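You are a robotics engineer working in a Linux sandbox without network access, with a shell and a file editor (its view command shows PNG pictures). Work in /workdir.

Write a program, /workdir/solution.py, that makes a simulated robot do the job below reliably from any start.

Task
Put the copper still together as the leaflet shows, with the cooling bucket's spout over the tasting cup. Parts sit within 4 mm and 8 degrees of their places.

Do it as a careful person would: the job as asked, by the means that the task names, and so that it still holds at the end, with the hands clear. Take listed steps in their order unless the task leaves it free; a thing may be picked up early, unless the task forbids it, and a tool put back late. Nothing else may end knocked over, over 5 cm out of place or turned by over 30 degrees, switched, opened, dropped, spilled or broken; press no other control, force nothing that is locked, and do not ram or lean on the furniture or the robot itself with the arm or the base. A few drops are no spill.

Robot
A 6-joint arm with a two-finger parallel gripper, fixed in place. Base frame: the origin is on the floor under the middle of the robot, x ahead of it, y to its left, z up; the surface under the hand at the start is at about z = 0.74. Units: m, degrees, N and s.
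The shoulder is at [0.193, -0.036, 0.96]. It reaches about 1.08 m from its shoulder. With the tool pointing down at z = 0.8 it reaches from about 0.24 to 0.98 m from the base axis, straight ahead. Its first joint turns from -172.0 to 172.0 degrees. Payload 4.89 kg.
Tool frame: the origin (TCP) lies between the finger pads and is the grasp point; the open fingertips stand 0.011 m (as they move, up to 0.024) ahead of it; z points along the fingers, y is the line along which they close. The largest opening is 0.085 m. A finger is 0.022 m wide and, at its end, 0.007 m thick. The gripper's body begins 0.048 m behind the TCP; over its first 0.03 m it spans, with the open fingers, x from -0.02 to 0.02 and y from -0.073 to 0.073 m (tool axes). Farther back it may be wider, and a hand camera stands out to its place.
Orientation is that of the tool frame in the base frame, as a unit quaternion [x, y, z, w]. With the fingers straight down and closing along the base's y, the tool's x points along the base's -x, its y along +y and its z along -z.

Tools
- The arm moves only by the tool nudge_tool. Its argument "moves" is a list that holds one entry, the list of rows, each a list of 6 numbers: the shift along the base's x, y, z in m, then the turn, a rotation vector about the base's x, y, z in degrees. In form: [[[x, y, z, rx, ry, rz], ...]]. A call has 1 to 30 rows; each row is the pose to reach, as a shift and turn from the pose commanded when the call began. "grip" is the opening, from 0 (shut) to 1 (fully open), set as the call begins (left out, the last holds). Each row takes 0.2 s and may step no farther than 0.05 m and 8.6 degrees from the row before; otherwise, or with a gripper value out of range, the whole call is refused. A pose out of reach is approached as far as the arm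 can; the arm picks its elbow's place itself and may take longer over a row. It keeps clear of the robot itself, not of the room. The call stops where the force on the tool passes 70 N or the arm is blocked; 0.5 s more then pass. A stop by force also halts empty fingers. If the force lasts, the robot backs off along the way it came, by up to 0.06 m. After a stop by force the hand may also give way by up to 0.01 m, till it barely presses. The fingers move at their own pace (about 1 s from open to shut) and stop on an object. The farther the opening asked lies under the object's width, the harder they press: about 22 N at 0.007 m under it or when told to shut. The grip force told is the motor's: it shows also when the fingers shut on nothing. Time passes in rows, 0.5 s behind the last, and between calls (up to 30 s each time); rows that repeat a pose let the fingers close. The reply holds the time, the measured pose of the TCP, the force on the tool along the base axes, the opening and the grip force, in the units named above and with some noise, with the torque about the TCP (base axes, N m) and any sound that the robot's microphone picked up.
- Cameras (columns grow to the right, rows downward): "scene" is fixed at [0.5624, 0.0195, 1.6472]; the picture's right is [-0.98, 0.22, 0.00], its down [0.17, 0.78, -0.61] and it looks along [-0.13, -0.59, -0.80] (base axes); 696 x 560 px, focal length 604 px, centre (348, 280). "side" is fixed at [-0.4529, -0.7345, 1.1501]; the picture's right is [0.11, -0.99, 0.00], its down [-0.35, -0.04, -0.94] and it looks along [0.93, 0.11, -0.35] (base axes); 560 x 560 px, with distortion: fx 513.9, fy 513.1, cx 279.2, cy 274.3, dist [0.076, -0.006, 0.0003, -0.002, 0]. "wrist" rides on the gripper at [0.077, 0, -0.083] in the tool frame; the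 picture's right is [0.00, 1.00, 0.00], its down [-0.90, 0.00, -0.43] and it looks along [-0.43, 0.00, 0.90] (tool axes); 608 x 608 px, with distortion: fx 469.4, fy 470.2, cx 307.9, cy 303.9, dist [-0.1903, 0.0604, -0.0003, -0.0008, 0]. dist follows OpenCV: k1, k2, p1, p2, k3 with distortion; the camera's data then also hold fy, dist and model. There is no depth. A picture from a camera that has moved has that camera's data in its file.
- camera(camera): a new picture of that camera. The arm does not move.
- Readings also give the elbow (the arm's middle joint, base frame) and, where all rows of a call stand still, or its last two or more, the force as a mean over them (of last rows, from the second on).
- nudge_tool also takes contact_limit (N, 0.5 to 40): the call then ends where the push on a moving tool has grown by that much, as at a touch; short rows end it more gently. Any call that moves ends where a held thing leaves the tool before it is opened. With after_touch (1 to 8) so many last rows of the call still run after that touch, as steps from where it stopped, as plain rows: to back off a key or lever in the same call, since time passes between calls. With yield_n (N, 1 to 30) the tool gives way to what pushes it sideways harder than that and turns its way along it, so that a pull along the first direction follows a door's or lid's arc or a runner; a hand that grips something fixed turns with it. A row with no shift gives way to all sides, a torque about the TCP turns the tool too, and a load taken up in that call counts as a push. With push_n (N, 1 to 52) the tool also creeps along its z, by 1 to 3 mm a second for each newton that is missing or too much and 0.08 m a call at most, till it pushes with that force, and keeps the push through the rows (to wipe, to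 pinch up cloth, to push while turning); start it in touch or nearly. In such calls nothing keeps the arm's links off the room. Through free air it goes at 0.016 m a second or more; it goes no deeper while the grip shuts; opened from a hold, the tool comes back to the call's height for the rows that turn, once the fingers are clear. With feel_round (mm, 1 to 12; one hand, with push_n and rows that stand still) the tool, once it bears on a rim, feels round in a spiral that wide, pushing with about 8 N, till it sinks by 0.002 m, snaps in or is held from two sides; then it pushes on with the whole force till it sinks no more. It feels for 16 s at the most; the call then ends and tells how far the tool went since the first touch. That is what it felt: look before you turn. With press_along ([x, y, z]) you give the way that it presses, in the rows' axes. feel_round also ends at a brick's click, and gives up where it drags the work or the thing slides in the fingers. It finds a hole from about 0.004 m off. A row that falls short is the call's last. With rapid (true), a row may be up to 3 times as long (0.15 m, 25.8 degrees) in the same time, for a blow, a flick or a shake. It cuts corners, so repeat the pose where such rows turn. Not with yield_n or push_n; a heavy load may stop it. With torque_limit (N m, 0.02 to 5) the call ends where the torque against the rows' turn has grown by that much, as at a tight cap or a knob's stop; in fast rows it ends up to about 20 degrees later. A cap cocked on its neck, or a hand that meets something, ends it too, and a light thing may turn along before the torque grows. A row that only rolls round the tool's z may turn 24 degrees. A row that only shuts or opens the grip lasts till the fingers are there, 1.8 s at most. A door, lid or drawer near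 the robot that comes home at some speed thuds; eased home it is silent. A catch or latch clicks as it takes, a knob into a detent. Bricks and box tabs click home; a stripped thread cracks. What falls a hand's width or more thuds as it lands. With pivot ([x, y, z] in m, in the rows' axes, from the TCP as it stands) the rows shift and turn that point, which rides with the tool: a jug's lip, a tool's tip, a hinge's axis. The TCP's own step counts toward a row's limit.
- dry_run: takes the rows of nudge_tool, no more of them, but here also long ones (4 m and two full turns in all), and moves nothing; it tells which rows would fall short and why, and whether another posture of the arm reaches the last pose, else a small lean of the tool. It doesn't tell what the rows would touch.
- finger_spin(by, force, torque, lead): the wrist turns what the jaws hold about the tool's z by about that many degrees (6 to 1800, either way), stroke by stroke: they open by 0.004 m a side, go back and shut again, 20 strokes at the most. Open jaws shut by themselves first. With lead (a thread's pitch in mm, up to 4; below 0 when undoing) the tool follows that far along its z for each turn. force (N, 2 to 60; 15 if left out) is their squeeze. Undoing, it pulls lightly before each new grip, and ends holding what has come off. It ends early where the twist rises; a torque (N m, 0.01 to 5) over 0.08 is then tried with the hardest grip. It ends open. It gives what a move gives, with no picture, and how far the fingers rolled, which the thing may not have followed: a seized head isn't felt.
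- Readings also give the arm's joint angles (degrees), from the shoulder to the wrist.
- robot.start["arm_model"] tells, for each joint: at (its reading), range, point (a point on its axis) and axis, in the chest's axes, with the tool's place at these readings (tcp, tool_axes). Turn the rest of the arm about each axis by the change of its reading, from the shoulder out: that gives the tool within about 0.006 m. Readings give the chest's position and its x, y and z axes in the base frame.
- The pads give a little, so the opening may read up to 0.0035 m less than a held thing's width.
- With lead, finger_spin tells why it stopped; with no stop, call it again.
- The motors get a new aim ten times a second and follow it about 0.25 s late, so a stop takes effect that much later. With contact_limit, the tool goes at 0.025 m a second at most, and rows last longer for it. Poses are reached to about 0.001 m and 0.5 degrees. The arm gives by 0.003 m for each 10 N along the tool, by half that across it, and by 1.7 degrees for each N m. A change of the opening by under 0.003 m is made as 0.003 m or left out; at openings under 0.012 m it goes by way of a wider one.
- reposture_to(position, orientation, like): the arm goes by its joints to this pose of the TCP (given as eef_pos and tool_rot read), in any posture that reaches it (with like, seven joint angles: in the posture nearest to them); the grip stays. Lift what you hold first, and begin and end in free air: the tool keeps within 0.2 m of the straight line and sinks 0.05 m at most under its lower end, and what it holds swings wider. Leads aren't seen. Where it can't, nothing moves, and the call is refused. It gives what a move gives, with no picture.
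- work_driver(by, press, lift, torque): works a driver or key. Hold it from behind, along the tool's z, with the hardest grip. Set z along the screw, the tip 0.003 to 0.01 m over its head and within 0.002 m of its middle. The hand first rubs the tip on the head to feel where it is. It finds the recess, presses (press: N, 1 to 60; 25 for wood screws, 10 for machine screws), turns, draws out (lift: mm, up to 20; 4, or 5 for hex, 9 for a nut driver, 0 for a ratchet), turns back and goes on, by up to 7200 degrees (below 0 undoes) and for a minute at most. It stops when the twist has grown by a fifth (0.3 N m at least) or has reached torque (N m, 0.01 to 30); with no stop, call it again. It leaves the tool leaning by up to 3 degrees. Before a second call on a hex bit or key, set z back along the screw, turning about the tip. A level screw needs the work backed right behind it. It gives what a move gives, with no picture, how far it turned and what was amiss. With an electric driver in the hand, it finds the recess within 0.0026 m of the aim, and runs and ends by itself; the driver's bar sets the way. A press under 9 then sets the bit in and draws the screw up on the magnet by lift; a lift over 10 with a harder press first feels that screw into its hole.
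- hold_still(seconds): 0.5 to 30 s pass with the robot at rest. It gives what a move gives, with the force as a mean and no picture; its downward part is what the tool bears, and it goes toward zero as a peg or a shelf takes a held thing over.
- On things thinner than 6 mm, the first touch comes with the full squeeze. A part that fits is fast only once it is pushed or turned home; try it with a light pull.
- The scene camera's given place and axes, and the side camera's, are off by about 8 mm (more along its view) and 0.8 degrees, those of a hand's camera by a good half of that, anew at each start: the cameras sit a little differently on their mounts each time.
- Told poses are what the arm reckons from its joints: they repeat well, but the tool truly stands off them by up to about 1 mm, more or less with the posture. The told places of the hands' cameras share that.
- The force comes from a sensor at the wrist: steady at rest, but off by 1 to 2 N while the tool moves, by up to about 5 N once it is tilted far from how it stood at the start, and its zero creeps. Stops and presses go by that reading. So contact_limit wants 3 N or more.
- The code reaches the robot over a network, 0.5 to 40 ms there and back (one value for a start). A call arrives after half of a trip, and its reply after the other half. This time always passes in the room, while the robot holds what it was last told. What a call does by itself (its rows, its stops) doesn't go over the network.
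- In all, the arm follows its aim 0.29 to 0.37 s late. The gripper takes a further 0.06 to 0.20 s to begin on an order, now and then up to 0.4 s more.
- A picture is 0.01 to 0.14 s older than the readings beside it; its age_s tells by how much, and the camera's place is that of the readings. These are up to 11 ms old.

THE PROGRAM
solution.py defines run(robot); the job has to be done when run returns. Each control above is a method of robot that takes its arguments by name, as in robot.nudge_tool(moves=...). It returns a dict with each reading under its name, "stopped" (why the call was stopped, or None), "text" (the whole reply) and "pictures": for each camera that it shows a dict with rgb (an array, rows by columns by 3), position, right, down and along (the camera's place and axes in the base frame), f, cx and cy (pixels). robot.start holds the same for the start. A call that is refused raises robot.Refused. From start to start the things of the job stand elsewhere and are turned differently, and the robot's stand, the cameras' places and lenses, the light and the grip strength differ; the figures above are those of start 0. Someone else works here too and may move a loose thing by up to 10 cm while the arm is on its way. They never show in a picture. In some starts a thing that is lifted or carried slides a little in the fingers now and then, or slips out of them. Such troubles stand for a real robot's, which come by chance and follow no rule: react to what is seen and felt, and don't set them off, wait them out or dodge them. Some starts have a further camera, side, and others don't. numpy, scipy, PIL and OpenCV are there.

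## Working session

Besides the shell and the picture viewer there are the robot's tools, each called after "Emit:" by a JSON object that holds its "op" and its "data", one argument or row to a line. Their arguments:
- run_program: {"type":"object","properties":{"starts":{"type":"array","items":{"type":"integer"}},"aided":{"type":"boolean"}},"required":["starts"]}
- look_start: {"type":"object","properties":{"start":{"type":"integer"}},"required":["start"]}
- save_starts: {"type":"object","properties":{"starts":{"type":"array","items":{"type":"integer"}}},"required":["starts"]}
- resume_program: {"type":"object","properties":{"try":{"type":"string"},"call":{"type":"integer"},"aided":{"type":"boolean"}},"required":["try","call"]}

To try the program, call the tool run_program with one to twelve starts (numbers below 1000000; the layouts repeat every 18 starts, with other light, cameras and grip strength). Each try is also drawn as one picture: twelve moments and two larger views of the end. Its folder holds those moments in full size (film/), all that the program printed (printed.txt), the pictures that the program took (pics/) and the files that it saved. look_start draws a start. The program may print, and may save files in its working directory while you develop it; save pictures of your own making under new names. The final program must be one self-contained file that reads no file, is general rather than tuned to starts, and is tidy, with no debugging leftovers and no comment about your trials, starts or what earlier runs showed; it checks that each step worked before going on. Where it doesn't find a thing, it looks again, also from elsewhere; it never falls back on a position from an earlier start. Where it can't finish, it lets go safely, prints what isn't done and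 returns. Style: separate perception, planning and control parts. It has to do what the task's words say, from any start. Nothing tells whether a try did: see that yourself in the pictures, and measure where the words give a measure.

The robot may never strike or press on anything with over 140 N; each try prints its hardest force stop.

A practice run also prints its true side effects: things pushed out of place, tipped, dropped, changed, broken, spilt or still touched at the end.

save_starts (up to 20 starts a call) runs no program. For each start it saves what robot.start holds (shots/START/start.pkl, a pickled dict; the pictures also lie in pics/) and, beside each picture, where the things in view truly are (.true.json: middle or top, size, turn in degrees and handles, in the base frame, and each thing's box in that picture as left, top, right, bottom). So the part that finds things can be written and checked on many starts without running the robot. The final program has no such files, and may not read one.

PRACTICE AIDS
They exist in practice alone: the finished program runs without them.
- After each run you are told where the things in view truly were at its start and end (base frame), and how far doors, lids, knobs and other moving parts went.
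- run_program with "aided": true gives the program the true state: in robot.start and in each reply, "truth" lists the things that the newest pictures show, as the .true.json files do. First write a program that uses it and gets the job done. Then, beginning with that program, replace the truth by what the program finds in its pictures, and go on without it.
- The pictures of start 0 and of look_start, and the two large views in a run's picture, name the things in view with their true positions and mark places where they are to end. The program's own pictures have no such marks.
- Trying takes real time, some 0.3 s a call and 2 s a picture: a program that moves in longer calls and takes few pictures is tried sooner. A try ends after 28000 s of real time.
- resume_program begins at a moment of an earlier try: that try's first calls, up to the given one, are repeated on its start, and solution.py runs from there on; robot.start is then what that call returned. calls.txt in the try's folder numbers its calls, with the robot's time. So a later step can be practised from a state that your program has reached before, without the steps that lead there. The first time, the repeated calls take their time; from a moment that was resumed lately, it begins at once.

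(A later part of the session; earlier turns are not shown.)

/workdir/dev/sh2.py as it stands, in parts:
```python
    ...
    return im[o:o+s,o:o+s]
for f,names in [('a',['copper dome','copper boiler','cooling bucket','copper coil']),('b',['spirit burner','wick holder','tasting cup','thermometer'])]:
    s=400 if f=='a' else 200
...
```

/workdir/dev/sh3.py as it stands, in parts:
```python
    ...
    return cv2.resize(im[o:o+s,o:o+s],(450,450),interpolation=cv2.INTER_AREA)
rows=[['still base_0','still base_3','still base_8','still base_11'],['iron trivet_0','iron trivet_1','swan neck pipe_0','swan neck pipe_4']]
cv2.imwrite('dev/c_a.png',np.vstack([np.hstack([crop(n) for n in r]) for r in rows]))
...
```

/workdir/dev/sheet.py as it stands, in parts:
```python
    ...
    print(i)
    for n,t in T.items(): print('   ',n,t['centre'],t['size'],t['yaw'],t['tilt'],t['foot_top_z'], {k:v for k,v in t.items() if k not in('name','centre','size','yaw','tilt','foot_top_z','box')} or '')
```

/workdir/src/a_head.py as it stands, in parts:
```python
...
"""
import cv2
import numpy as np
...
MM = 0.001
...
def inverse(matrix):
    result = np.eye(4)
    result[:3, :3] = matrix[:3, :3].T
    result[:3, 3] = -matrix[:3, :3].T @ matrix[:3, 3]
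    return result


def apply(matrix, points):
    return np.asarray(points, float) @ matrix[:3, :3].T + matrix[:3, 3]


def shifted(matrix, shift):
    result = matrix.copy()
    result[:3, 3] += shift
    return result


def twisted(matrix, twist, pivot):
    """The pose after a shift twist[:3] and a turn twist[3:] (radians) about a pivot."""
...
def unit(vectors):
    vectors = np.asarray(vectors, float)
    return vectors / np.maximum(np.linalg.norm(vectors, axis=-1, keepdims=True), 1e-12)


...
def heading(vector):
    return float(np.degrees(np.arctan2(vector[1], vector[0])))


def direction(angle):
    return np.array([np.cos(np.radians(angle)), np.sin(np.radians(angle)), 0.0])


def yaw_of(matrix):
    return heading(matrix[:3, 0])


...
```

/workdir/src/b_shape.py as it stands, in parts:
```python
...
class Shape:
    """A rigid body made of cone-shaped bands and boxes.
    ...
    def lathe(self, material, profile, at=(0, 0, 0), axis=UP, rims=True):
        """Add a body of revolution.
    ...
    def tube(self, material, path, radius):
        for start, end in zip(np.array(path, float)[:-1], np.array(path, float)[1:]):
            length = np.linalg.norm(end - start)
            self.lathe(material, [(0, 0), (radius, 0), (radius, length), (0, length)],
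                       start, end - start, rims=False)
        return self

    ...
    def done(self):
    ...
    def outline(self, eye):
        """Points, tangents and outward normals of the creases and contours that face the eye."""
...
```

```bash
cd /workdir; cat > src/d_view.py <<'E'
# ======================================================================================
# Perception
# ======================================================================================

class View:
    """One picture with its camera. A hand camera's view also knows the tool's pose."""

    def __init__(self, picture, mount=None, gap=None):
        self.told = np.eye(4)
        axes = np.array([picture["right"], picture["down"], picture["along"]], float).T
        self.told[:3, :3] = Rotation.from_matrix(axes).as_matrix()
        self.told[:3, 3] = picture["position"]
        self.focal = np.array([picture["f"], picture.get("fy", picture["f"])], float)
        self.centre = np.array([picture["cx"], picture["cy"]], float)
        self.lens = np.array(picture.get("dist", np.zeros(5)), float)
        self.rgb = np.ascontiguousarray(picture["rgb"])
        self.size = np.array(self.rgb.shape[1::-1])
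        self.mount, self.gap = mount, gap
        self.tool = None if mount is None else self.told @ inverse(TOLD_MOUNT)

    @property
    def pose(self):
        return self.told if self.mount is None else self.tool @ self.mount.pose

    @property
    def eye(self):
        return self.pose[:3, 3]

    @cached_property
    def smooth(self):
        """The picture with its dark tones lifted and its grain evened out."""
        return cv2.GaussianBlur(np.sqrt(self.rgb.astype(np.float32) + 20) * 16, (0, 0), 0.7)

    def project(self, points):
        local = apply(inverse(self.pose), points)
        depth = np.maximum(local[..., 2], 1e-6)
        x, y = local[..., 0] / depth, local[..., 1] / depth
        k1, k2, p1, p2, k3 = self.lens
        square = np.minimum(x * x + y * y, 2.0)
        gain = 1 + square * (k1 + square * (k2 + square * k3))
        bent = np.stack([x * gain + 2 * p1 * x * y + p2 * (square + 2 * x * x),
                         y * gain + 2 * p2 * x * y + p1 * (square + 2 * y * y)], axis=-1)
        return bent * self.focal + self.centre

    def rays(self, pixels):
        matrix = np.array([[self.focal[0], 0, self.centre[0]], [0, self.focal[1], self.centre[1]],
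                           [0, 0, 1]])
        flat = cv2.undistortPoints(np.array(pixels, float).reshape(-1, 1, 2), matrix, self.lens)
        return unit(np.c_[flat[:, 0], np.ones(len(flat))]) @ self.pose[:3, :3].T

    def inside(self, pixels, margin=3):
        return np.all((pixels > margin) & (pixels < self.size - 1 - margin), axis=-1)

    def cast(self, bodies, rays):
        """The first hits of rays on bodies, which are (shape, pose) pairs."""
        depth, stuff = np.full(len(rays), np.inf), np.full(len(rays), -1)
        for shape, place in bodies:
            hit, material = shape.cast(apply(inverse(place), self.eye), rays @ place[:3, :3])
            stuff = np.where(hit < depth, material, stuff)
            depth = np.minimum(depth, hit)
        return depth, stuff

    def sees(self, points, bodies=()):
        """Which points lie in the picture, hidden neither by the bodies nor by the hand."""
        seen = self.inside(self.project(points))
        if self.tool is not None:
            bodies = [*bodies, (hand_shape(round(self.gap / MM)), self.tool)]
        offsets = points[seen] - self.eye
        depth, _ = self.cast(bodies, unit(offsets))
        seen[seen] = depth > np.linalg.norm(offsets, axis=1) - 0.3 * MM
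        return seen


class Mount:
    """Where the hand camera sits in the tool frame."""

    def __init__(self):
        self.pose = TOLD_MOUNT.copy()


def sample(image, pixels):
    """Bilinear samples of an image at a two-dimensional array of pixels."""
    return cv2.remap(image, pixels.astype(np.float32), None, cv2.INTER_LINEAR,
                     borderMode=cv2.BORDER_REPLICATE)


class Contour:
    """The edges of a posed shape that one view should show, and the search for them."""

    STEP = 0.5
    FAINT = 3.0

    def __init__(self, view, shape, place, others=()):
        points, tangents, normals = shape.outline(apply(inverse(place), view.eye))
        seen = view.sees(apply(place, points + 0.15 * MM * normals), [(shape, place), *others])
        self.view, self.share = view, float(seen.mean())
        self.points, self.tangents = points[seen], tangents[seen]

    def __len__(self):
        return len(self.points)

    def lines(self, place):
        """Each edge point in space and in the picture, with the picture's normal to the edge."""
        points = apply(place, self.points)
        pixels = self.view.project(points)
        along = unit(self.view.project(points + 1e-4 * self.tangents @ place[:3, :3].T) - pixels)
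        return points, pixels, np.c_[-along[:, 1], along[:, 0]]

    def strengths(self, pixels, normals, reach):
        """How clear an edge of the right direction is at offsets along the normals."""
        offsets = np.arange(-reach - 2 * self.STEP, reach + 2.5 * self.STEP, self.STEP)
        line = pixels[:, None] + offsets[:, None] * normals[:, None]
        along = np.c_[normals[:, 1], -normals[:, 0]][:, None]
        left, middle, right = (sample(self.view.smooth, line + k * along) for k in (-1, 0, 1))
        mean = (left + middle + right) / 3
        across = np.linalg.norm(mean[:, 2:] - mean[:, :-2], axis=2) / (2 * self.STEP)
        sideways = np.linalg.norm(right - left, axis=2)[:, 1:-1] / 2
        return offsets[1:-1], across * across ** 2 / (across ** 2 + 4 * sideways ** 2 + 1e-6)

    def match(self, place, spread):
        """The nearest clear edge in the picture for each point: its offset and its weight."""
        points, pixels, normals = self.lines(place)
        offsets, strength = self.strengths(pixels, normals, np.ceil(2.5 * spread))
        before, here, after = strength[:, :-2], strength[:, 1:-1], strength[:, 2:]
        peak = (here > before) & (here >= after)
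        bend = np.minimum(before + after - 2 * here, -1e-6)
        where = offsets[1:-1] + self.STEP * np.clip((before - after) / (2 * bend), -1, 1)
        clear = here ** 2 / (here ** 2 + (2 * self.FAINT) ** 2)
        weight = peak * clear * np.exp(-0.5 * (where / spread) ** 2)
        total = weight.sum(axis=1)
        offset = np.sum(weight * where, axis=1) / (total + 1e-9)
        slopes = np.stack([np.sum((self.view.project(points + 1e-5 * axis) - pixels) * normals,
                                  axis=1) / 1e-5 for axis in np.eye(3)], axis=1)
        return points, slopes, offset, total / (total + 0.3)


def twist_rows(points, slopes, pivot):
    return np.hstack([slopes, np.cross(points - pivot, slopes)])


SLIDE = np.array([0.02, 0.02, 0, 0, 0, 0])
SLIDE_AND_TURN = np.array([0.02, 0.02, 0, 0, 0, 0.3])
ANY_WAY = np.array([0.02, 0.02, 0.02, 0.3, 0.3, 0.3])


def fit(shape, place, views, freedom, others=(), spreads=(4, 2.5, 1.5, 1.0, 0.7), axes=np.eye(3)):
    """Move a shape till its edges lie on those in the pictures.

    The freedom gives the likely size of the shift along and the turn about each of the axes.
    """
    basis = np.kron(np.eye(2), axes) * freedom
    for spread in spreads:
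        contours = [c for c in (Contour(v, shape, place, others) for v in views) if len(c) > 5]
        for _ in range(4 if contours else 0):
            pivot = apply(place, shape.middle)
            normal, right = 30 * np.eye(6), np.zeros(6)
            for contour in contours:
                points, slopes, offset, weight = contour.match(place, spread)
                rows = twist_rows(points, slopes, pivot) @ basis
                normal += (rows.T * weight) @ rows
                right += (rows.T * weight) @ offset
            place = twisted(place, 1.4 * basis @ np.linalg.solve(normal, right), pivot)
    return place


def calibrate(mount, bodies, views, spreads=(8, 5, 3, 2, 1.5, 1.0, 1.0)):
    """Find the hand camera's true mount from views of things that stand on the table.

    Moves the mount and returns the things' poses.
    """
    places = [place for _, place in bodies]
    free = np.diag(SLIDE_AND_TURN)[:, [0, 1, 5]]
    count = 6 + 3 * len(bodies)
    for spread in spreads:
        contours = [(index, Contour(view, shape, places[index]))
                    for index, (shape, _) in enumerate(bodies) for view in views]
        for _ in range(4):
            normal, right = 30 * np.eye(count), np.zeros(count)
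            for index, contour in contours:
                if len(contour) < 20:
                    continue
                view = contour.view
                points, slopes, offset, weight = contour.match(places[index], spread)
                rows = np.zeros((len(points), count))
                rows[:, :6] = -twist_rows(points, slopes, view.eye) @ np.kron(
                    np.eye(2), view.tool[:3, :3]) * ANY_WAY
                rows[:, 6 + 3 * index:9 + 3 * index] = twist_rows(
                    points, slopes, places[index][:3, 3]) @ free
                normal += (rows.T * weight) @ rows
                right += (rows.T * weight) @ offset
            step = 1.4 * np.linalg.solve(normal, right)
            mount.pose = twisted(mount.pose, step[:6] * ANY_WAY, mount.pose[:3, 3])
            places = [twisted(place, free @ step[6 + 3 * index:9 + 3 * index], place[:3, 3])
                      for index, place in enumerate(places)]
    return places


E
sed -i 's/^import cv2$/from functools import cached_property, lru_cache\n\nimport cv2/' src/a_head.py
cat > src/c_kit.py <<'E'
TOLD_MOUNT = pose((0.0769, 0, -0.0834), pitch=-25.47) @ pose(yaw=90)


def fingertip(gap):
    """How far the fingertips stand ahead of the TCP at an opening."""
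    link = 57.15 * MM
    return 24 * MM - link + np.sqrt(link ** 2 - (gap / 2 - 5.5 * MM) ** 2)


@lru_cache(maxsize=None)
def hand_shape(gap_mm):
    """The hand, a little oversized, as far as it can hide things from its own camera."""
    half, tip = gap_mm / 2, fingertip(gap_mm * MM) / MM
    shape = Shape().box(IRON, (-22, -40, -90), (22, 40, -46))
    for side in (-1, 1):
        for width, inner, outer, back, front in ((12.5, -1, 9, 40, -1.5), (11, 0, 16, 40, 8),
                                                 (15, -1, 26, 70, 28), (21, 6, 50, 90, 38)):
            low, high = sorted((side * (half + inner), side * (half + outer)))
            shape.box(IRON, (-width, low, tip - back), (width, high, tip - front))
    return shape.done()


E
cat > dev/lib.py <<'E'
import glob,pickle,json,sys,time
_src=''.join(open(f).read() for f in sorted(glob.glob('/workdir/src/*.py')))
exec(compile(_src,'/workdir/dev/all_src.py','exec'));open('/workdir/dev/all_src.py','w').write(_src)
def overlay(view,bodies,centre=None,half=None,out=500,draw=True,others=(),flip=True):
    if centre is None:
        px=view.project(apply(bodies[0][1],bodies[0][0].cloud));lo,hi=px.min(0),px.max(0);centre=(lo+hi)/2
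        half=half or min(320,(hi-lo).max()/2*1.12+4)
    s=out/(2*half);M=np.array([[s,0,out/2-s*centre[0]],[0,s,out/2-s*centre[1]]])
    if flip: M=np.array([[-s,0,out/2+s*centre[0]],[0,-s,out/2+s*centre[1]]])
    im=cv2.warpAffine((255*(view.rgb[:,:,::-1]/255.)**0.75).astype(np.uint8),M,(out,out),flags=cv2.INTER_CUBIC)
    for sh,pl in bodies if draw else []:
        c=Contour(view,sh,pl,[b for b in [*bodies,*others] if b[0] is not sh])
        if len(c):
            for p in c.lines(pl)[1]@M[:,:2].T+M[:,2]: cv2.circle(im,tuple((p*16).round().astype(int)),12,(0,255,0),-1,cv2.LINE_AA,4)
    return im
def grid(ims,n,path):
    ims=list(ims)
    while len(ims)%n: ims.append(np.zeros_like(ims[0]))
    cv2.imwrite(path,np.vstack([np.hstack(ims[i:i+n]) for i in range(0,len(ims),n)]))
def ortho(view,place,lo,hi,z=None,scale=4,step=10):
    """plane z (mm) of the part frame, or the xz plane when z is None"""
    a=np.arange(lo[0],hi[0],1/scale);b=np.arange(hi[1],lo[1],-1/scale);A,B=np.meshgrid(a,b)
    P=np.stack([A,B,A*0+z],-1) if z is not None else np.stack([A,A*0,B],-1)
    im=cv2.remap((255*(view.rgb[:,:,::-1]/255.)**0.7).astype(np.uint8),view.project(apply(place,P*MM)).astype(np.float32),None,cv2.INTER_CUBIC);o=im.copy()
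    for x in range(int(np.ceil(lo[0]/step))*step,int(hi[0]),step):
        u=int(round((x-lo[0])*scale));cv2.line(o,(u,0),(u,len(b)),(255,255,0),1);cv2.putText(im,str(x),(u+1,10),0,0.35,(255,255,255));cv2.putText(o,str(x),(u+1,10),0,0.35,(255,255,255))
    for y in range(int(np.ceil(lo[1]/step))*step,int(hi[1]),step):
        v=int(round((hi[1]-y)*scale));cv2.line(o,(0,v),(len(a),v),(255,255,0),1);cv2.putText(im,str(y),(0,v-2),0,0.35,(255,255,255));cv2.putText(o,str(y),(0,v-2),0,0.35,(255,255,255))
    return cv2.addWeighted(im,0.75,o,0.25,0)
def truth_pose(t):
    off={'cooling bucket':(0,0.016,0),'iron trivet':(0,0,0),'swan neck pipe':(0,0,0)}.get(t['name'],(0,0,0))
    return pose((*t['centre'][:2],t['foot_top_z'][0]),t['yaw'])@pose(off)
E
cat > dev/m1.py <<'E'
from lib import *
I=pickle.load(open('dev/close5.pkl','rb'));m=Mount()
print(TOLD_MOUNT.round(4))
V={n:View(p,m,0.085) for n,p in I.items() if n[:4] not in('side','scen','grip')}
B=[V[f'still base_{k}'] for k in range(13)]
pl=pose((0.607,-0.003,0.74),-168)
sh=Shape().box(SLATE,(-135,-80,0),(135,80,16)).done()
pl,=calibrate(m,[(sh,pl)],B,spreads=(12,12,8,8,5,3,2,1.5,1,1));print(pl,yaw_of(pl));d=inverse(TOLD_MOUNT)@m.pose;print(m.pose[:3,3]-TOLD_MOUNT[:3,3],Rotation.from_matrix(d[:3,:3]).as_rotvec(degrees=True))
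grid([ortho(B[0],pl,(-140,-85),(140,85),20,3),ortho(B[6],pl,(-140,-85),(140,85),100,3),ortho(B[5],pl,(-140,-85),(140,85),16,3),ortho(B[3],pl,(-140,-85),(140,85),16,3)],2,'dev/c_a.png')
E
python dev/m1.py
```

```text
[[ 0.     -0.9028 -0.43    0.0769]
 [ 1.      0.      0.      0.    ]
 [ 0.     -0.43    0.9028 -0.0834]
 [ 0.      0.      0.      1.    ]]
[[-0.97879295  0.20485206  0.          0.60715219]
 [-0.20485206 -0.97879295  0.         -0.00246563]
 [ 0.          0.          1.          0.74      ]
 [ 0.          0.          0.          1.        ]] -168.17916087710003
[ 0.00238797 -0.00348821 -0.00495593] [ 0.18499256 -0.0055914   0.76468696]
```

View /workdir/dev/c_a.png

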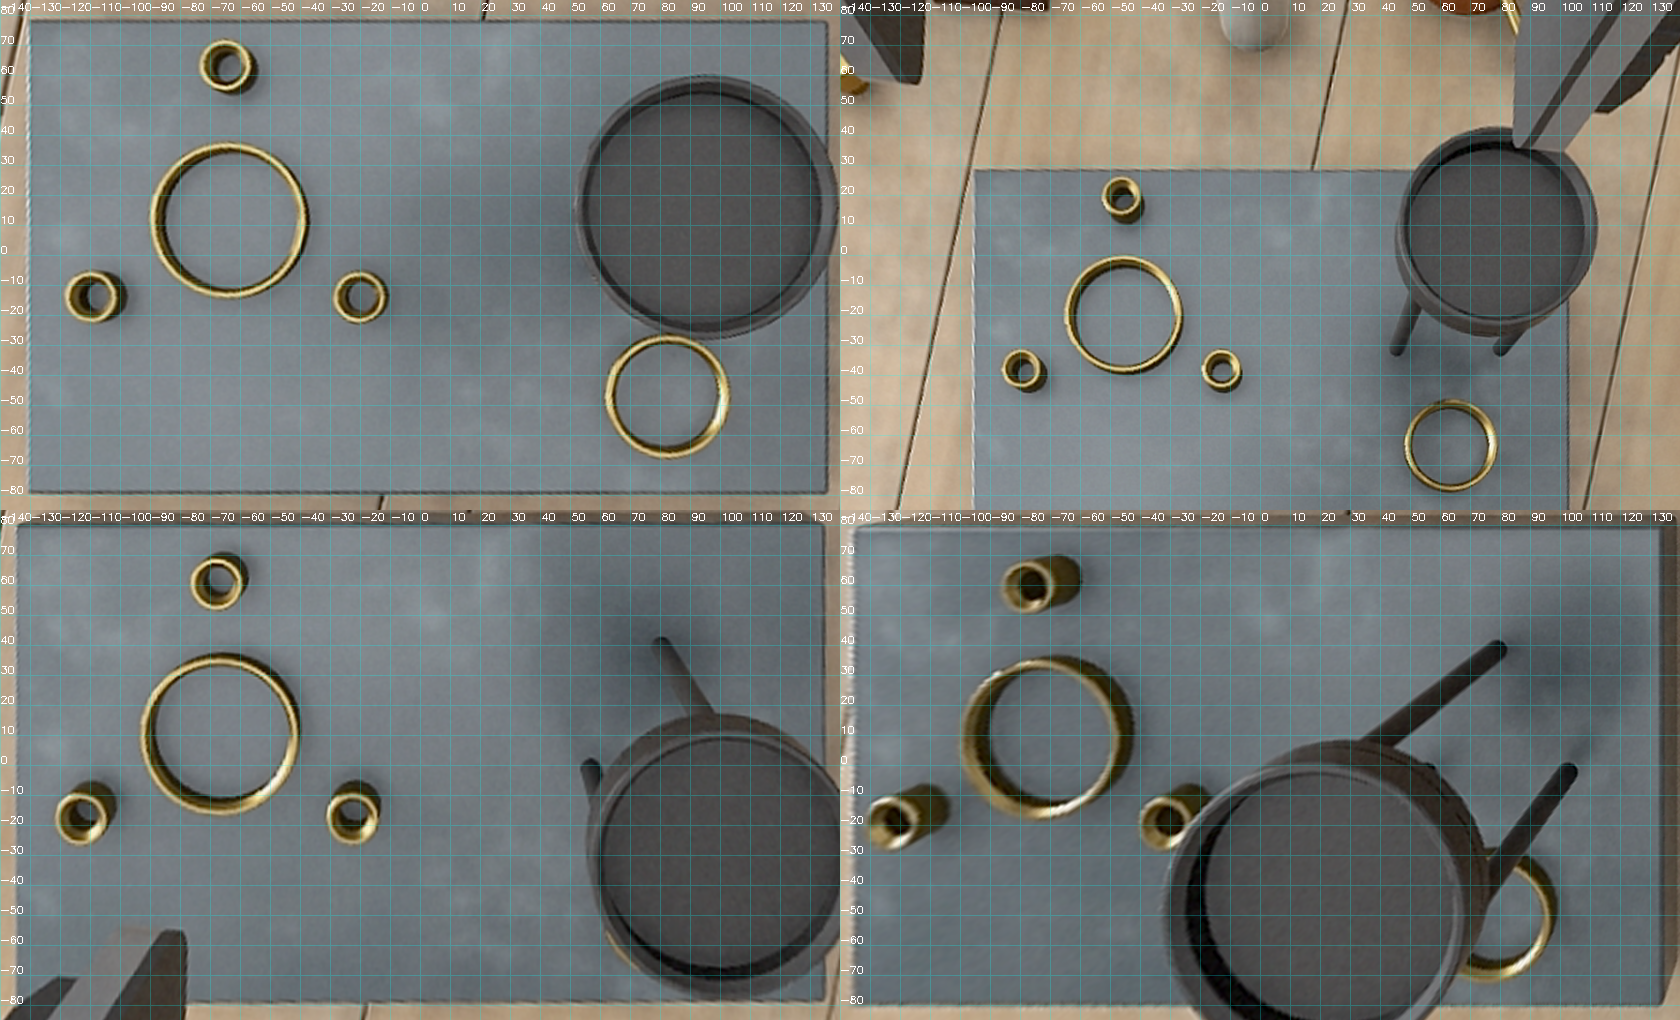

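```bash
cd /workdir; cat > dev/dims.py <<'E'
from lib import *
from scipy.spatial import cKDTree
def dimfit(build,P,free,items,mount=None,spreads=(3,2,1.5,1,0.7,0.7),freedom=SLIDE_AND_TURN,jit=0.0002):
    """items: list of (place, views[, others]); returns P, places. Each view may shift by jit."""
    P=dict(P);places=[it[0] for it in items];allv=[(i,v) for i,it in enumerate(items) for v in it[1]]
    nf=len(free);n=nf+6+6*len(items)+3*len(allv);jitter=np.zeros((len(allv),3));x0=np.array([P[k] for k in free]);
    for sp in spreads:
      for rep in range(2):
        sh=build(**P);pert=[build(**{**P,k:P[k]+0.01}) for k in free]
        N=np.eye(n)*1.0;r=np.zeros(n);res=[]
        N[:nf,:nf]=np.eye(nf)*0.3
        for j,(i,v) in enumerate(allv):
            pl=shifted(places[i],jitter[j]);c=Contour(v,sh,pl,items[i][2] if len(items[i])>2 else ())
            if len(c)<10: continue
            pts,sl,off,w=c.match(pl,sp);rows=np.zeros((len(pts),n));eye=apply(inverse(pl),v.eye)
            for k,s2 in enumerate(pert):
                o,tg,_=s2.outline(eye);d,ix=cKDTree(np.c_[o,np.abs(tg)*1e-3]).query(np.c_[c.points,np.abs(c.tangents)*1e-3]);disp=(o[ix]-c.points)*(d<1e-4)[:,None]
                rows[:,k]=np.sum(disp@pl[:3,:3].T*sl,1)/0.01
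            if mount: rows[:,nf:nf+6]=-twist_rows(pts,sl,v.eye)@np.kron(np.eye(2),v.tool[:3,:3])*ANY_WAY
            a=nf+6+6*i;rows[:,a:a+6]=twist_rows(pts,sl,pl[:3,3])*freedom
            a=nf+6+6*len(items)+3*j;rows[:,a:a+3]=sl*jit*0.3;r[a:a+3]-=jitter[j]/(jit*0.3)
            N+=(rows.T*w)@rows;r+=(rows.T*w)@off;res.append((np.sqrt(np.sum(w*off**2)/w.sum()),w.mean()))
        st=np.linalg.solve(N,r)*1.3
        for k,key in enumerate(free): P[key]+=np.clip(st[k],-1,1)
        if mount: mount.pose=twisted(mount.pose,st[nf:nf+6]*ANY_WAY,mount.pose[:3,3])
        for i in range(len(items)): places[i]=twisted(places[i],st[nf+6+6*i:nf+12+6*i]*freedom,places[i][:3,3])
        jitter+=st[nf+6+6*len(items):].reshape(-1,3)*jit*0.3
    sd=np.sqrt(np.diag(np.linalg.inv(N)))
    print(' '.join(f'{k}={P[k]:.2f}({sd[i]:.2f})' for i,k in enumerate(free)));print('rms,w',np.mean(res,0).round(2),'jitter mm',(jitter.std(0)/MM).round(2),[(p[:3,3].round(4),round(yaw_of(p),2)) for p in places])
    return P,places
def ring(ro,ri,z0,z1,ch): return [(ro,z0),(ro,z1),(ri+ch,z1),(ri,z1-ch),(ri,z0)]
E
cat > dev/m2.py <<'E'
from dims import *
I=pickle.load(open('dev/close5.pkl','rb'));m=Mount()
V={n:View(p,m,0.085) for n,p in I.items() if n[:4] not in('side','scen','grip')}
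B=[V[f'still base_{k}'] for k in range(13)]
pl=pose((0.607,-0.003,0.74),-168)
pl,=calibrate(m,[(Shape().box(SLATE,(-135,-80,0),(135,80,16)).done(),pl)],B,spreads=(12,12,8,8,5,3,2,1.5,1,1))
def build(L,W,h,bx,by,bo,bi,bh,bc,sr,so,si,sh,sc,tx,ty,to,ti,th,tf,tb,cx,cy,co,ci,ch,cc,lr,lw):
    s=Shape().box(SLATE,(-L,-W,0),(L,W,h)).lathe(BRASS,ring(bo,bi,h,bh,bc),(bx,by,0)).lathe(BRASS,ring(co,ci,h,ch,cc),(cx,cy,0))
    for a in (90,210,330):
        s.lathe(BRASS,ring(so,si,h,sh,sc),np.array([bx,by,0])+sr*direction(a))
        q=np.array([tx,ty,0])+lr*direction(a);s.tube(IRON,[q+[0,0,h],q+[0,0,tb]],lw)
    return s.lathe(IRON,[(0,tb),(to,tb),(to,th),(ti,th),(ti,tf),(0,tf)],(tx,ty,0)).done()
P=dict(L=135,W=80,h=16,bx=-67,by=12,bo=26,bi=22.5,bh=21,bc=1.5,sr=51,so=8,si=4.5,sh=24,sc=2,tx=78,ty=12,to=33.5,ti=30,th=100,tf=95,tb=90,cx=78,cy=-46,co=20.5,ci=17.5,ch=20,cc=1.5,lr=27,lw=3)
P,(pl,)=dimfit(build,P,['h','bx','by','sr','tx','ty','cx','cy','lr'],[(pl,B)],m)
P,(pl,)=dimfit(build,P,list(P),[(pl,B)],m,spreads=(2,1.5,1,1,.7,.7,.7))
d=inverse(TOLD_MOUNT)@m.pose;print(m.pose[:3,3]-TOLD_MOUNT[:3,3],Rotation.from_matrix(d[:3,:3]).as_rotvec(degrees=True))
pickle.dump((m.pose,P,pl),open('dev/m2.pkl','wb'))
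s=build(**P)
grid([overlay(B[k],[(s,pl)],B[k].project(apply(pl,np.array(c)*MM)),h,600) for k,c,h in [(7,(-67,12,20),170),(8,(-67,12,20),170),(12,(78,-10,60),190)]],3,'dev/c_a.png')
E
time python dev/m2.py
```

```text
h=17.97(0.05) bx=-66.10(0.04) by=11.98(0.03) sr=51.27(0.03) tx=81.05(0.03) ty=11.75(0.03) cx=80.35(0.04) cy=-46.34(0.04) lr=27.21(0.03)
rms,w [0.59 0.51] jitter mm [0.19 0.11 0.08] [(array([ 0.6075, -0.0027,  0.74  ]), -168.1)]
L=133.67(0.04) W=79.13(0.03) h=20.43(0.07) bx=-65.40(0.04) by=11.75(0.03) bo=25.21(0.03) bi=22.93(0.03) bh=25.74(0.07) bc=1.18(0.06) sr=50.59(0.03) so=8.18(0.02) si=5.20(0.03) sh=28.92(0.07) sc=2.39(0.04) tx=80.23(0.04) ty=11.78(0.03) to=33.89(0.02) ti=29.85(0.02) th=98.99(0.07) tf=93.96(0.08) tb=91.08(0.09) cx=80.20(0.07) cy=-46.32(0.06) co=20.31(0.06) ci=18.42(1.29) ch=21.25(0.08) cc=1.95(1.29) lr=27.02(0.03) lw=3.36(0.02)
rms,w [0.43 0.64] jitter mm [0.04 0.1  0.08] [(array([ 0.6074, -0.0026,  0.74  ]), -168.22)]
[ 0.00200663 -0.00308793 -0.00754073] [ 0.06557306 -0.03489061  0.76257416]
real	0m55.277s
user	0m59.594s
sys	0m0.600s
```

View /workdir/dev/c_a.png

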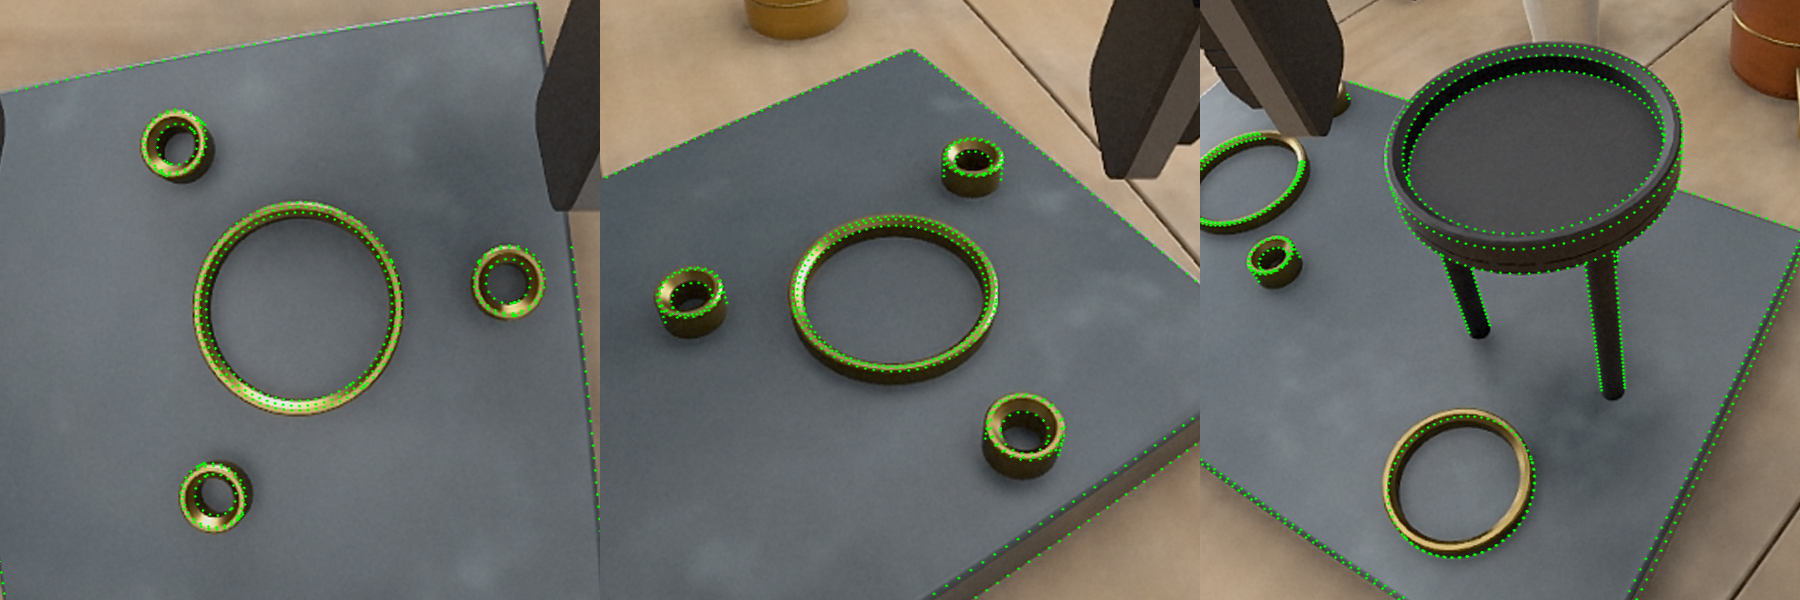

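```bash
cd /workdir; sed -i 's/(ri,z1-ch),(ri,z0)\]/(ri,z1-ch),(ri,z0),(ro,z0)]/' dev/dims.py
cat > dev/m2.py <<'E'
from dims import *
I=pickle.load(open('dev/close5.pkl','rb'));m=Mount()
V={n:View(p,m,0.085) for n,p in I.items() if n[:4] not in('side','scen','grip')}
B=[V[f'still base_{k}'] for k in range(13)]
m.pose,_,pl=pickle.load(open('dev/m2.pkl','rb'))
def build(L,W,h,bx,by,bo,bi,bh,bc,sr,so,si,sh,sc,tx,ty,to,ti,th,tf,tb,tc,cx,cy,co,ci,ch,cc,lr,lw):
    s=Shape().box(SLATE,(-L,-W,0),(L,W,h)).lathe(BRASS,ring(bo,bi,h,bh,bc),(bx,by,0)).lathe(BRASS,ring(co,ci,h,ch,cc),(cx,cy,0))
    for a in (90,210,330):
        s.lathe(BRASS,ring(so,si,h,sh,sc),np.array([bx,by,0])+sr*direction(a))
        q=np.array([tx,ty,0])+lr*direction(a);s.tube(IRON,[q+[0,0,h],q+[0,0,tb]],lw)
    return s.lathe(IRON,[(0,tb),(to,tb),(to,th),(ti+tc,th),(ti,th-tc),(ti,tf),(0,tf)],(tx,ty,0)).done()
P=dict(L=135,W=80,h=16,bx=-66,by=12,bo=25.5,bi=22.5,bh=21,bc=2,sr=51,so=8,si=4.7,sh=24,sc=2,tx=81,ty=12,to=34,ti=30,th=100,tf=94,tb=90,tc=2,cx=81,cy=-46,co=20.5,ci=17.5,ch=20,cc=2,lr=27,lw=3.3)
if len(sys.argv)>1: P.update(h=18,bh=23,sh=26,ch=22)
pl,=calibrate(m,[(build(**P),pl)],B,spreads=(4,3,2,1.5))
P,(pl,)=dimfit(build,P,[k for k in P if k not in 'LW'],[(pl,B)],m,spreads=(3,2,1.5,1,1,.7))
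P,(pl,)=dimfit(build,P,list(P),[(pl,B)],m,spreads=(1,.7,.7,.7))
d=inverse(TOLD_MOUNT)@m.pose;print(m.pose[:3,3]-TOLD_MOUNT[:3,3],Rotation.from_matrix(d[:3,:3]).as_rotvec(degrees=True))
pickle.dump((m.pose,P,pl),open('dev/m2b.pkl','wb'))
s=build(**P)
grid([overlay(B[k],[(s,pl)],B[k].project(apply(pl,np.array(c)*MM)),h,600) for k,c,h in [(7,(-67,12,20),170),(8,(-67,12,20),170),(12,(78,-10,60),190)]],3,'dev/c_a.png')
E
time python dev/m2.py 1
```

```text
h=20.28(0.06) bx=-65.21(0.03) by=11.84(0.02) bo=25.45(0.02) bi=23.27(0.02) bh=26.02(0.07) bc=1.64(0.03) sr=50.99(0.02) so=8.17(0.02) si=5.22(0.03) sh=29.36(0.07) sc=2.75(0.04) tx=80.99(0.03) ty=11.92(0.03) to=33.71(0.02) ti=30.54(0.02) th=101.20(0.06) tf=93.90(0.08) tb=90.78(0.09) tc=2.91(0.02) cx=81.20(0.03) cy=-46.50(0.03) co=19.69(0.03) ci=17.57(0.03) ch=25.85(0.07) cc=1.89(0.04) lr=27.16(0.03) lw=3.35(0.02)
rms,w [0.48 0.64] jitter mm [0.2  0.11 0.12] [(array([ 0.6077, -0.0024,  0.74  ]), -168.21)]
L=133.60(0.05) W=79.05(0.03) h=20.76(0.06) bx=-65.15(0.03) by=11.71(0.02) bo=25.48(0.02) bi=22.62(0.02) bh=26.59(0.07) bc=1.56(0.03) sr=50.51(0.03) so=8.21(0.02) si=5.13(0.03) sh=29.62(0.07) sc=3.03(0.04) tx=80.15(0.04) ty=11.78(0.03) to=33.50(0.02) ti=30.25(0.02) th=100.83(0.06) tf=93.58(0.08) tb=90.58(0.09) tc=3.05(0.02) cx=79.99(0.04) cy=-46.23(0.03) co=20.06(0.02) ci=17.28(0.03) ch=26.22(0.07) cc=2.27(0.04) lr=27.01(0.03) lw=3.36(0.02)
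rms,w [0.43 0.67] jitter mm [0.07 0.11 0.07] [(array([ 0.6073, -0.0026,  0.74  ]), -168.22)]
[ 0.00197399 -0.00308885 -0.00759745] [ 0.0532708  -0.03359627  0.75856319]
real	1m12.875s
user	1m17.856s
sys	0m0.803s
```

View /workdir/dev/c_a.png

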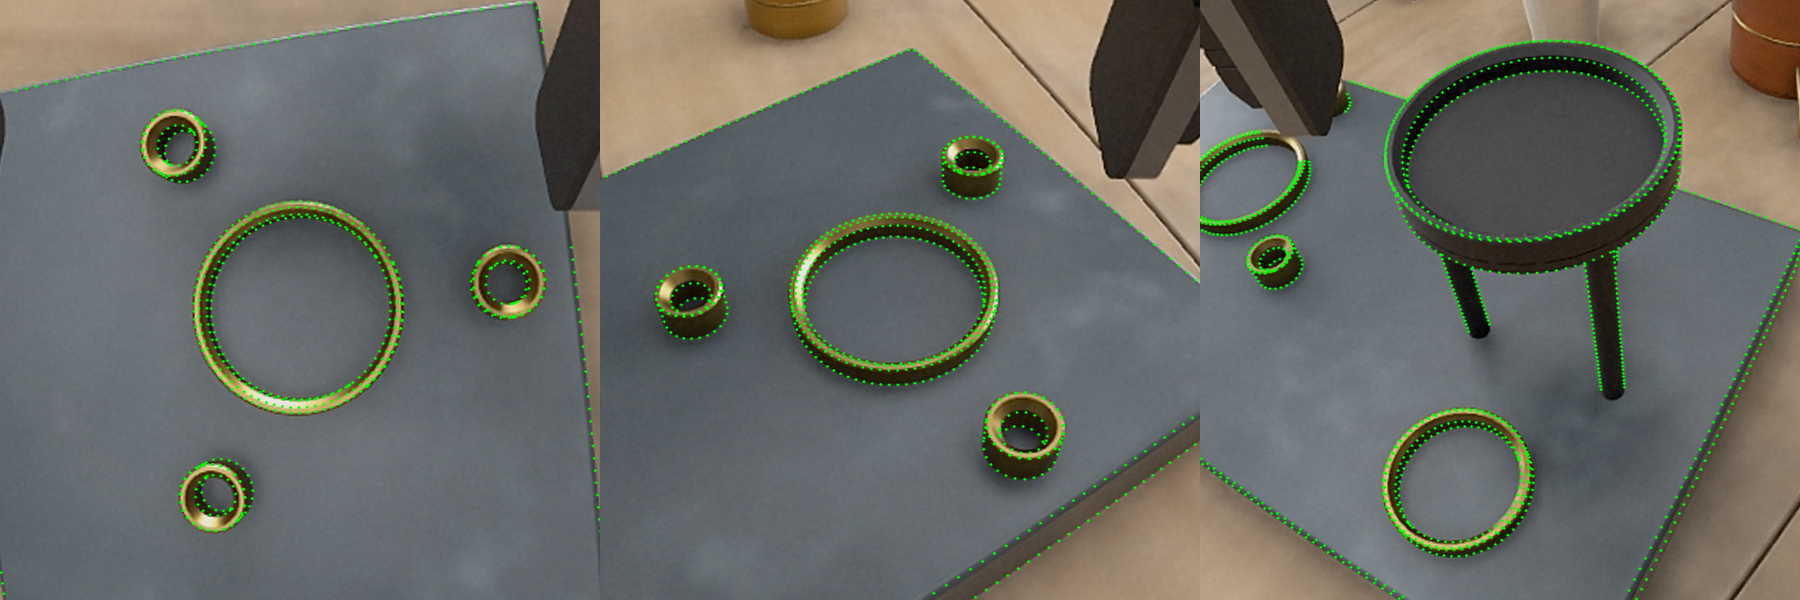

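```bash
cd /workdir; cat > dev/m2c.py <<'E'
from dims import *
I=pickle.load(open('dev/close5.pkl','rb'));m=Mount()
V={n:View(p,m,0.085) for n,p in I.items() if n[:4] not in('side','scen','grip')}
B=[V[f'still base_{k}'] for k in range(13)]
m.pose,P,pl=pickle.load(open('dev/m2b.pkl','rb'))
def build(L,W,h,bx,by,bo,bi,bh,bc,sr,so,si,sh,sc,tx,ty,to,ti,th,tf,tb,tc,cx,cy,co,ci,ch,cc,lr,lw,z0,x0,y0):
    s=Shape().box(SLATE,(x0-L,y0-W,z0),(x0+L,y0+W,h)).lathe(BRASS,ring(bo,bi,h,bh,bc),(bx,by,0)).lathe(BRASS,ring(co,ci,h,ch,cc),(cx,cy,0))
    for a in (90,210,330):
        s.lathe(BRASS,ring(so,si,h,sh,sc),np.array([bx,by,0])+sr*direction(a))
        q=np.array([tx,ty,0])+lr*direction(a);s.tube(IRON,[q+[0,0,h],q+[0,0,tb]],lw)
    return s.lathe(IRON,[(0,tb),(to,tb),(to,th),(ti+tc,th),(ti,th-tc),(ti,tf),(0,tf)],(tx,ty,0)).done()
for k in 'h bh sh th tf tb ch'.split(): P[k]-=0.76
m.pose[2,3]+=0.0007
fix=dict(h=20,bx=-65,by=12,tx=80,ty=12,cx=80,cy=-46);P.update(fix,z0=0,x0=0,y0=0)
P,(pl,)=dimfit(build,P,[k for k in P if k not in fix],[(pl,B)],m,spreads=(1,.7,.7,.7))
d=inverse(TOLD_MOUNT)@m.pose;print(m.pose[:3,3]-TOLD_MOUNT[:3,3],Rotation.from_matrix(d[:3,:3]).as_rotvec(degrees=True))
pickle.dump((m.pose,P,pl),open('dev/m2c.pkl','wb'))
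T={t['name']:t for t in json.load(open('shots/5/pics/000_scene.true.json'))['things']}
ims=[]
for n,w,sc in [('copper dome',40,5),('cooling bucket',50,4),('copper coil',40,4),('copper boiler',62,4)]:
    pl=truth_pose(T[n]);v=V[n+'_4'];p=pose(pl[:3,3],heading(pl[:3,3]-v.eye)-90)
    im=ortho(v,p,(-w,-15),(w,110),None,sc);ims.append(cv2.copyMakeBorder(im,625-len(im),0,0,0,0))
a=np.hstack(ims);ims=[]
for n,k in [('spirit burner',4),('wick holder',4),('tasting cup',3),('thermometer',4)]:
    pl=truth_pose(T[n]);v=V[f'{n}_{k}'];p=pose(pl[:3,3],heading(pl[:3,3]-v.eye)-90)
    ims.append(ortho(v,p,(-25,-10),(25,50),None,8,5))
b=np.hstack(ims)
pl=truth_pose(T['swan neck pipe']);pl[2,3]=0.74
c=ortho(V['swan neck pipe_4'],pl,(-110,0),(190,105),None,5)
W=max(x.shape[1] for x in(a,b,c))
cv2.imwrite('dev/c_a.png',np.vstack([cv2.copyMakeBorder(x,0,0,0,W-x.shape[1],0) for x in(a,b,c)]))
E
time python dev/m2c.py
```

```text
L=133.48(0.03) W=78.97(0.02) bo=25.43(0.02) bi=22.49(0.02) bh=26.20(0.04) bc=1.48(0.03) sr=50.46(0.02) so=8.19(0.02) si=5.10(0.03) sh=29.03(0.05) sc=3.03(0.04) to=33.45(0.02) ti=30.27(0.02) th=100.16(0.04) tf=92.82(0.06) tb=89.95(0.07) tc=2.98(0.02) co=20.01(0.02) ci=17.27(0.03) ch=26.31(0.06) cc=2.69(0.04) lr=26.98(0.03) lw=3.35(0.02) z0=-0.48(0.10) x0=-0.00(0.03) y0=0.33(0.02)
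rms,w [0.42 0.67] jitter mm [0.13 0.12 0.08] [(array([ 0.6072, -0.0023,  0.74  ]), -168.17)]
[ 0.00173052 -0.00320225 -0.0068244 ] [ 0.10962368 -0.01903231  0.73432118]
real	0m29.368s
user	0m29.762s
sys	0m0.856s
```

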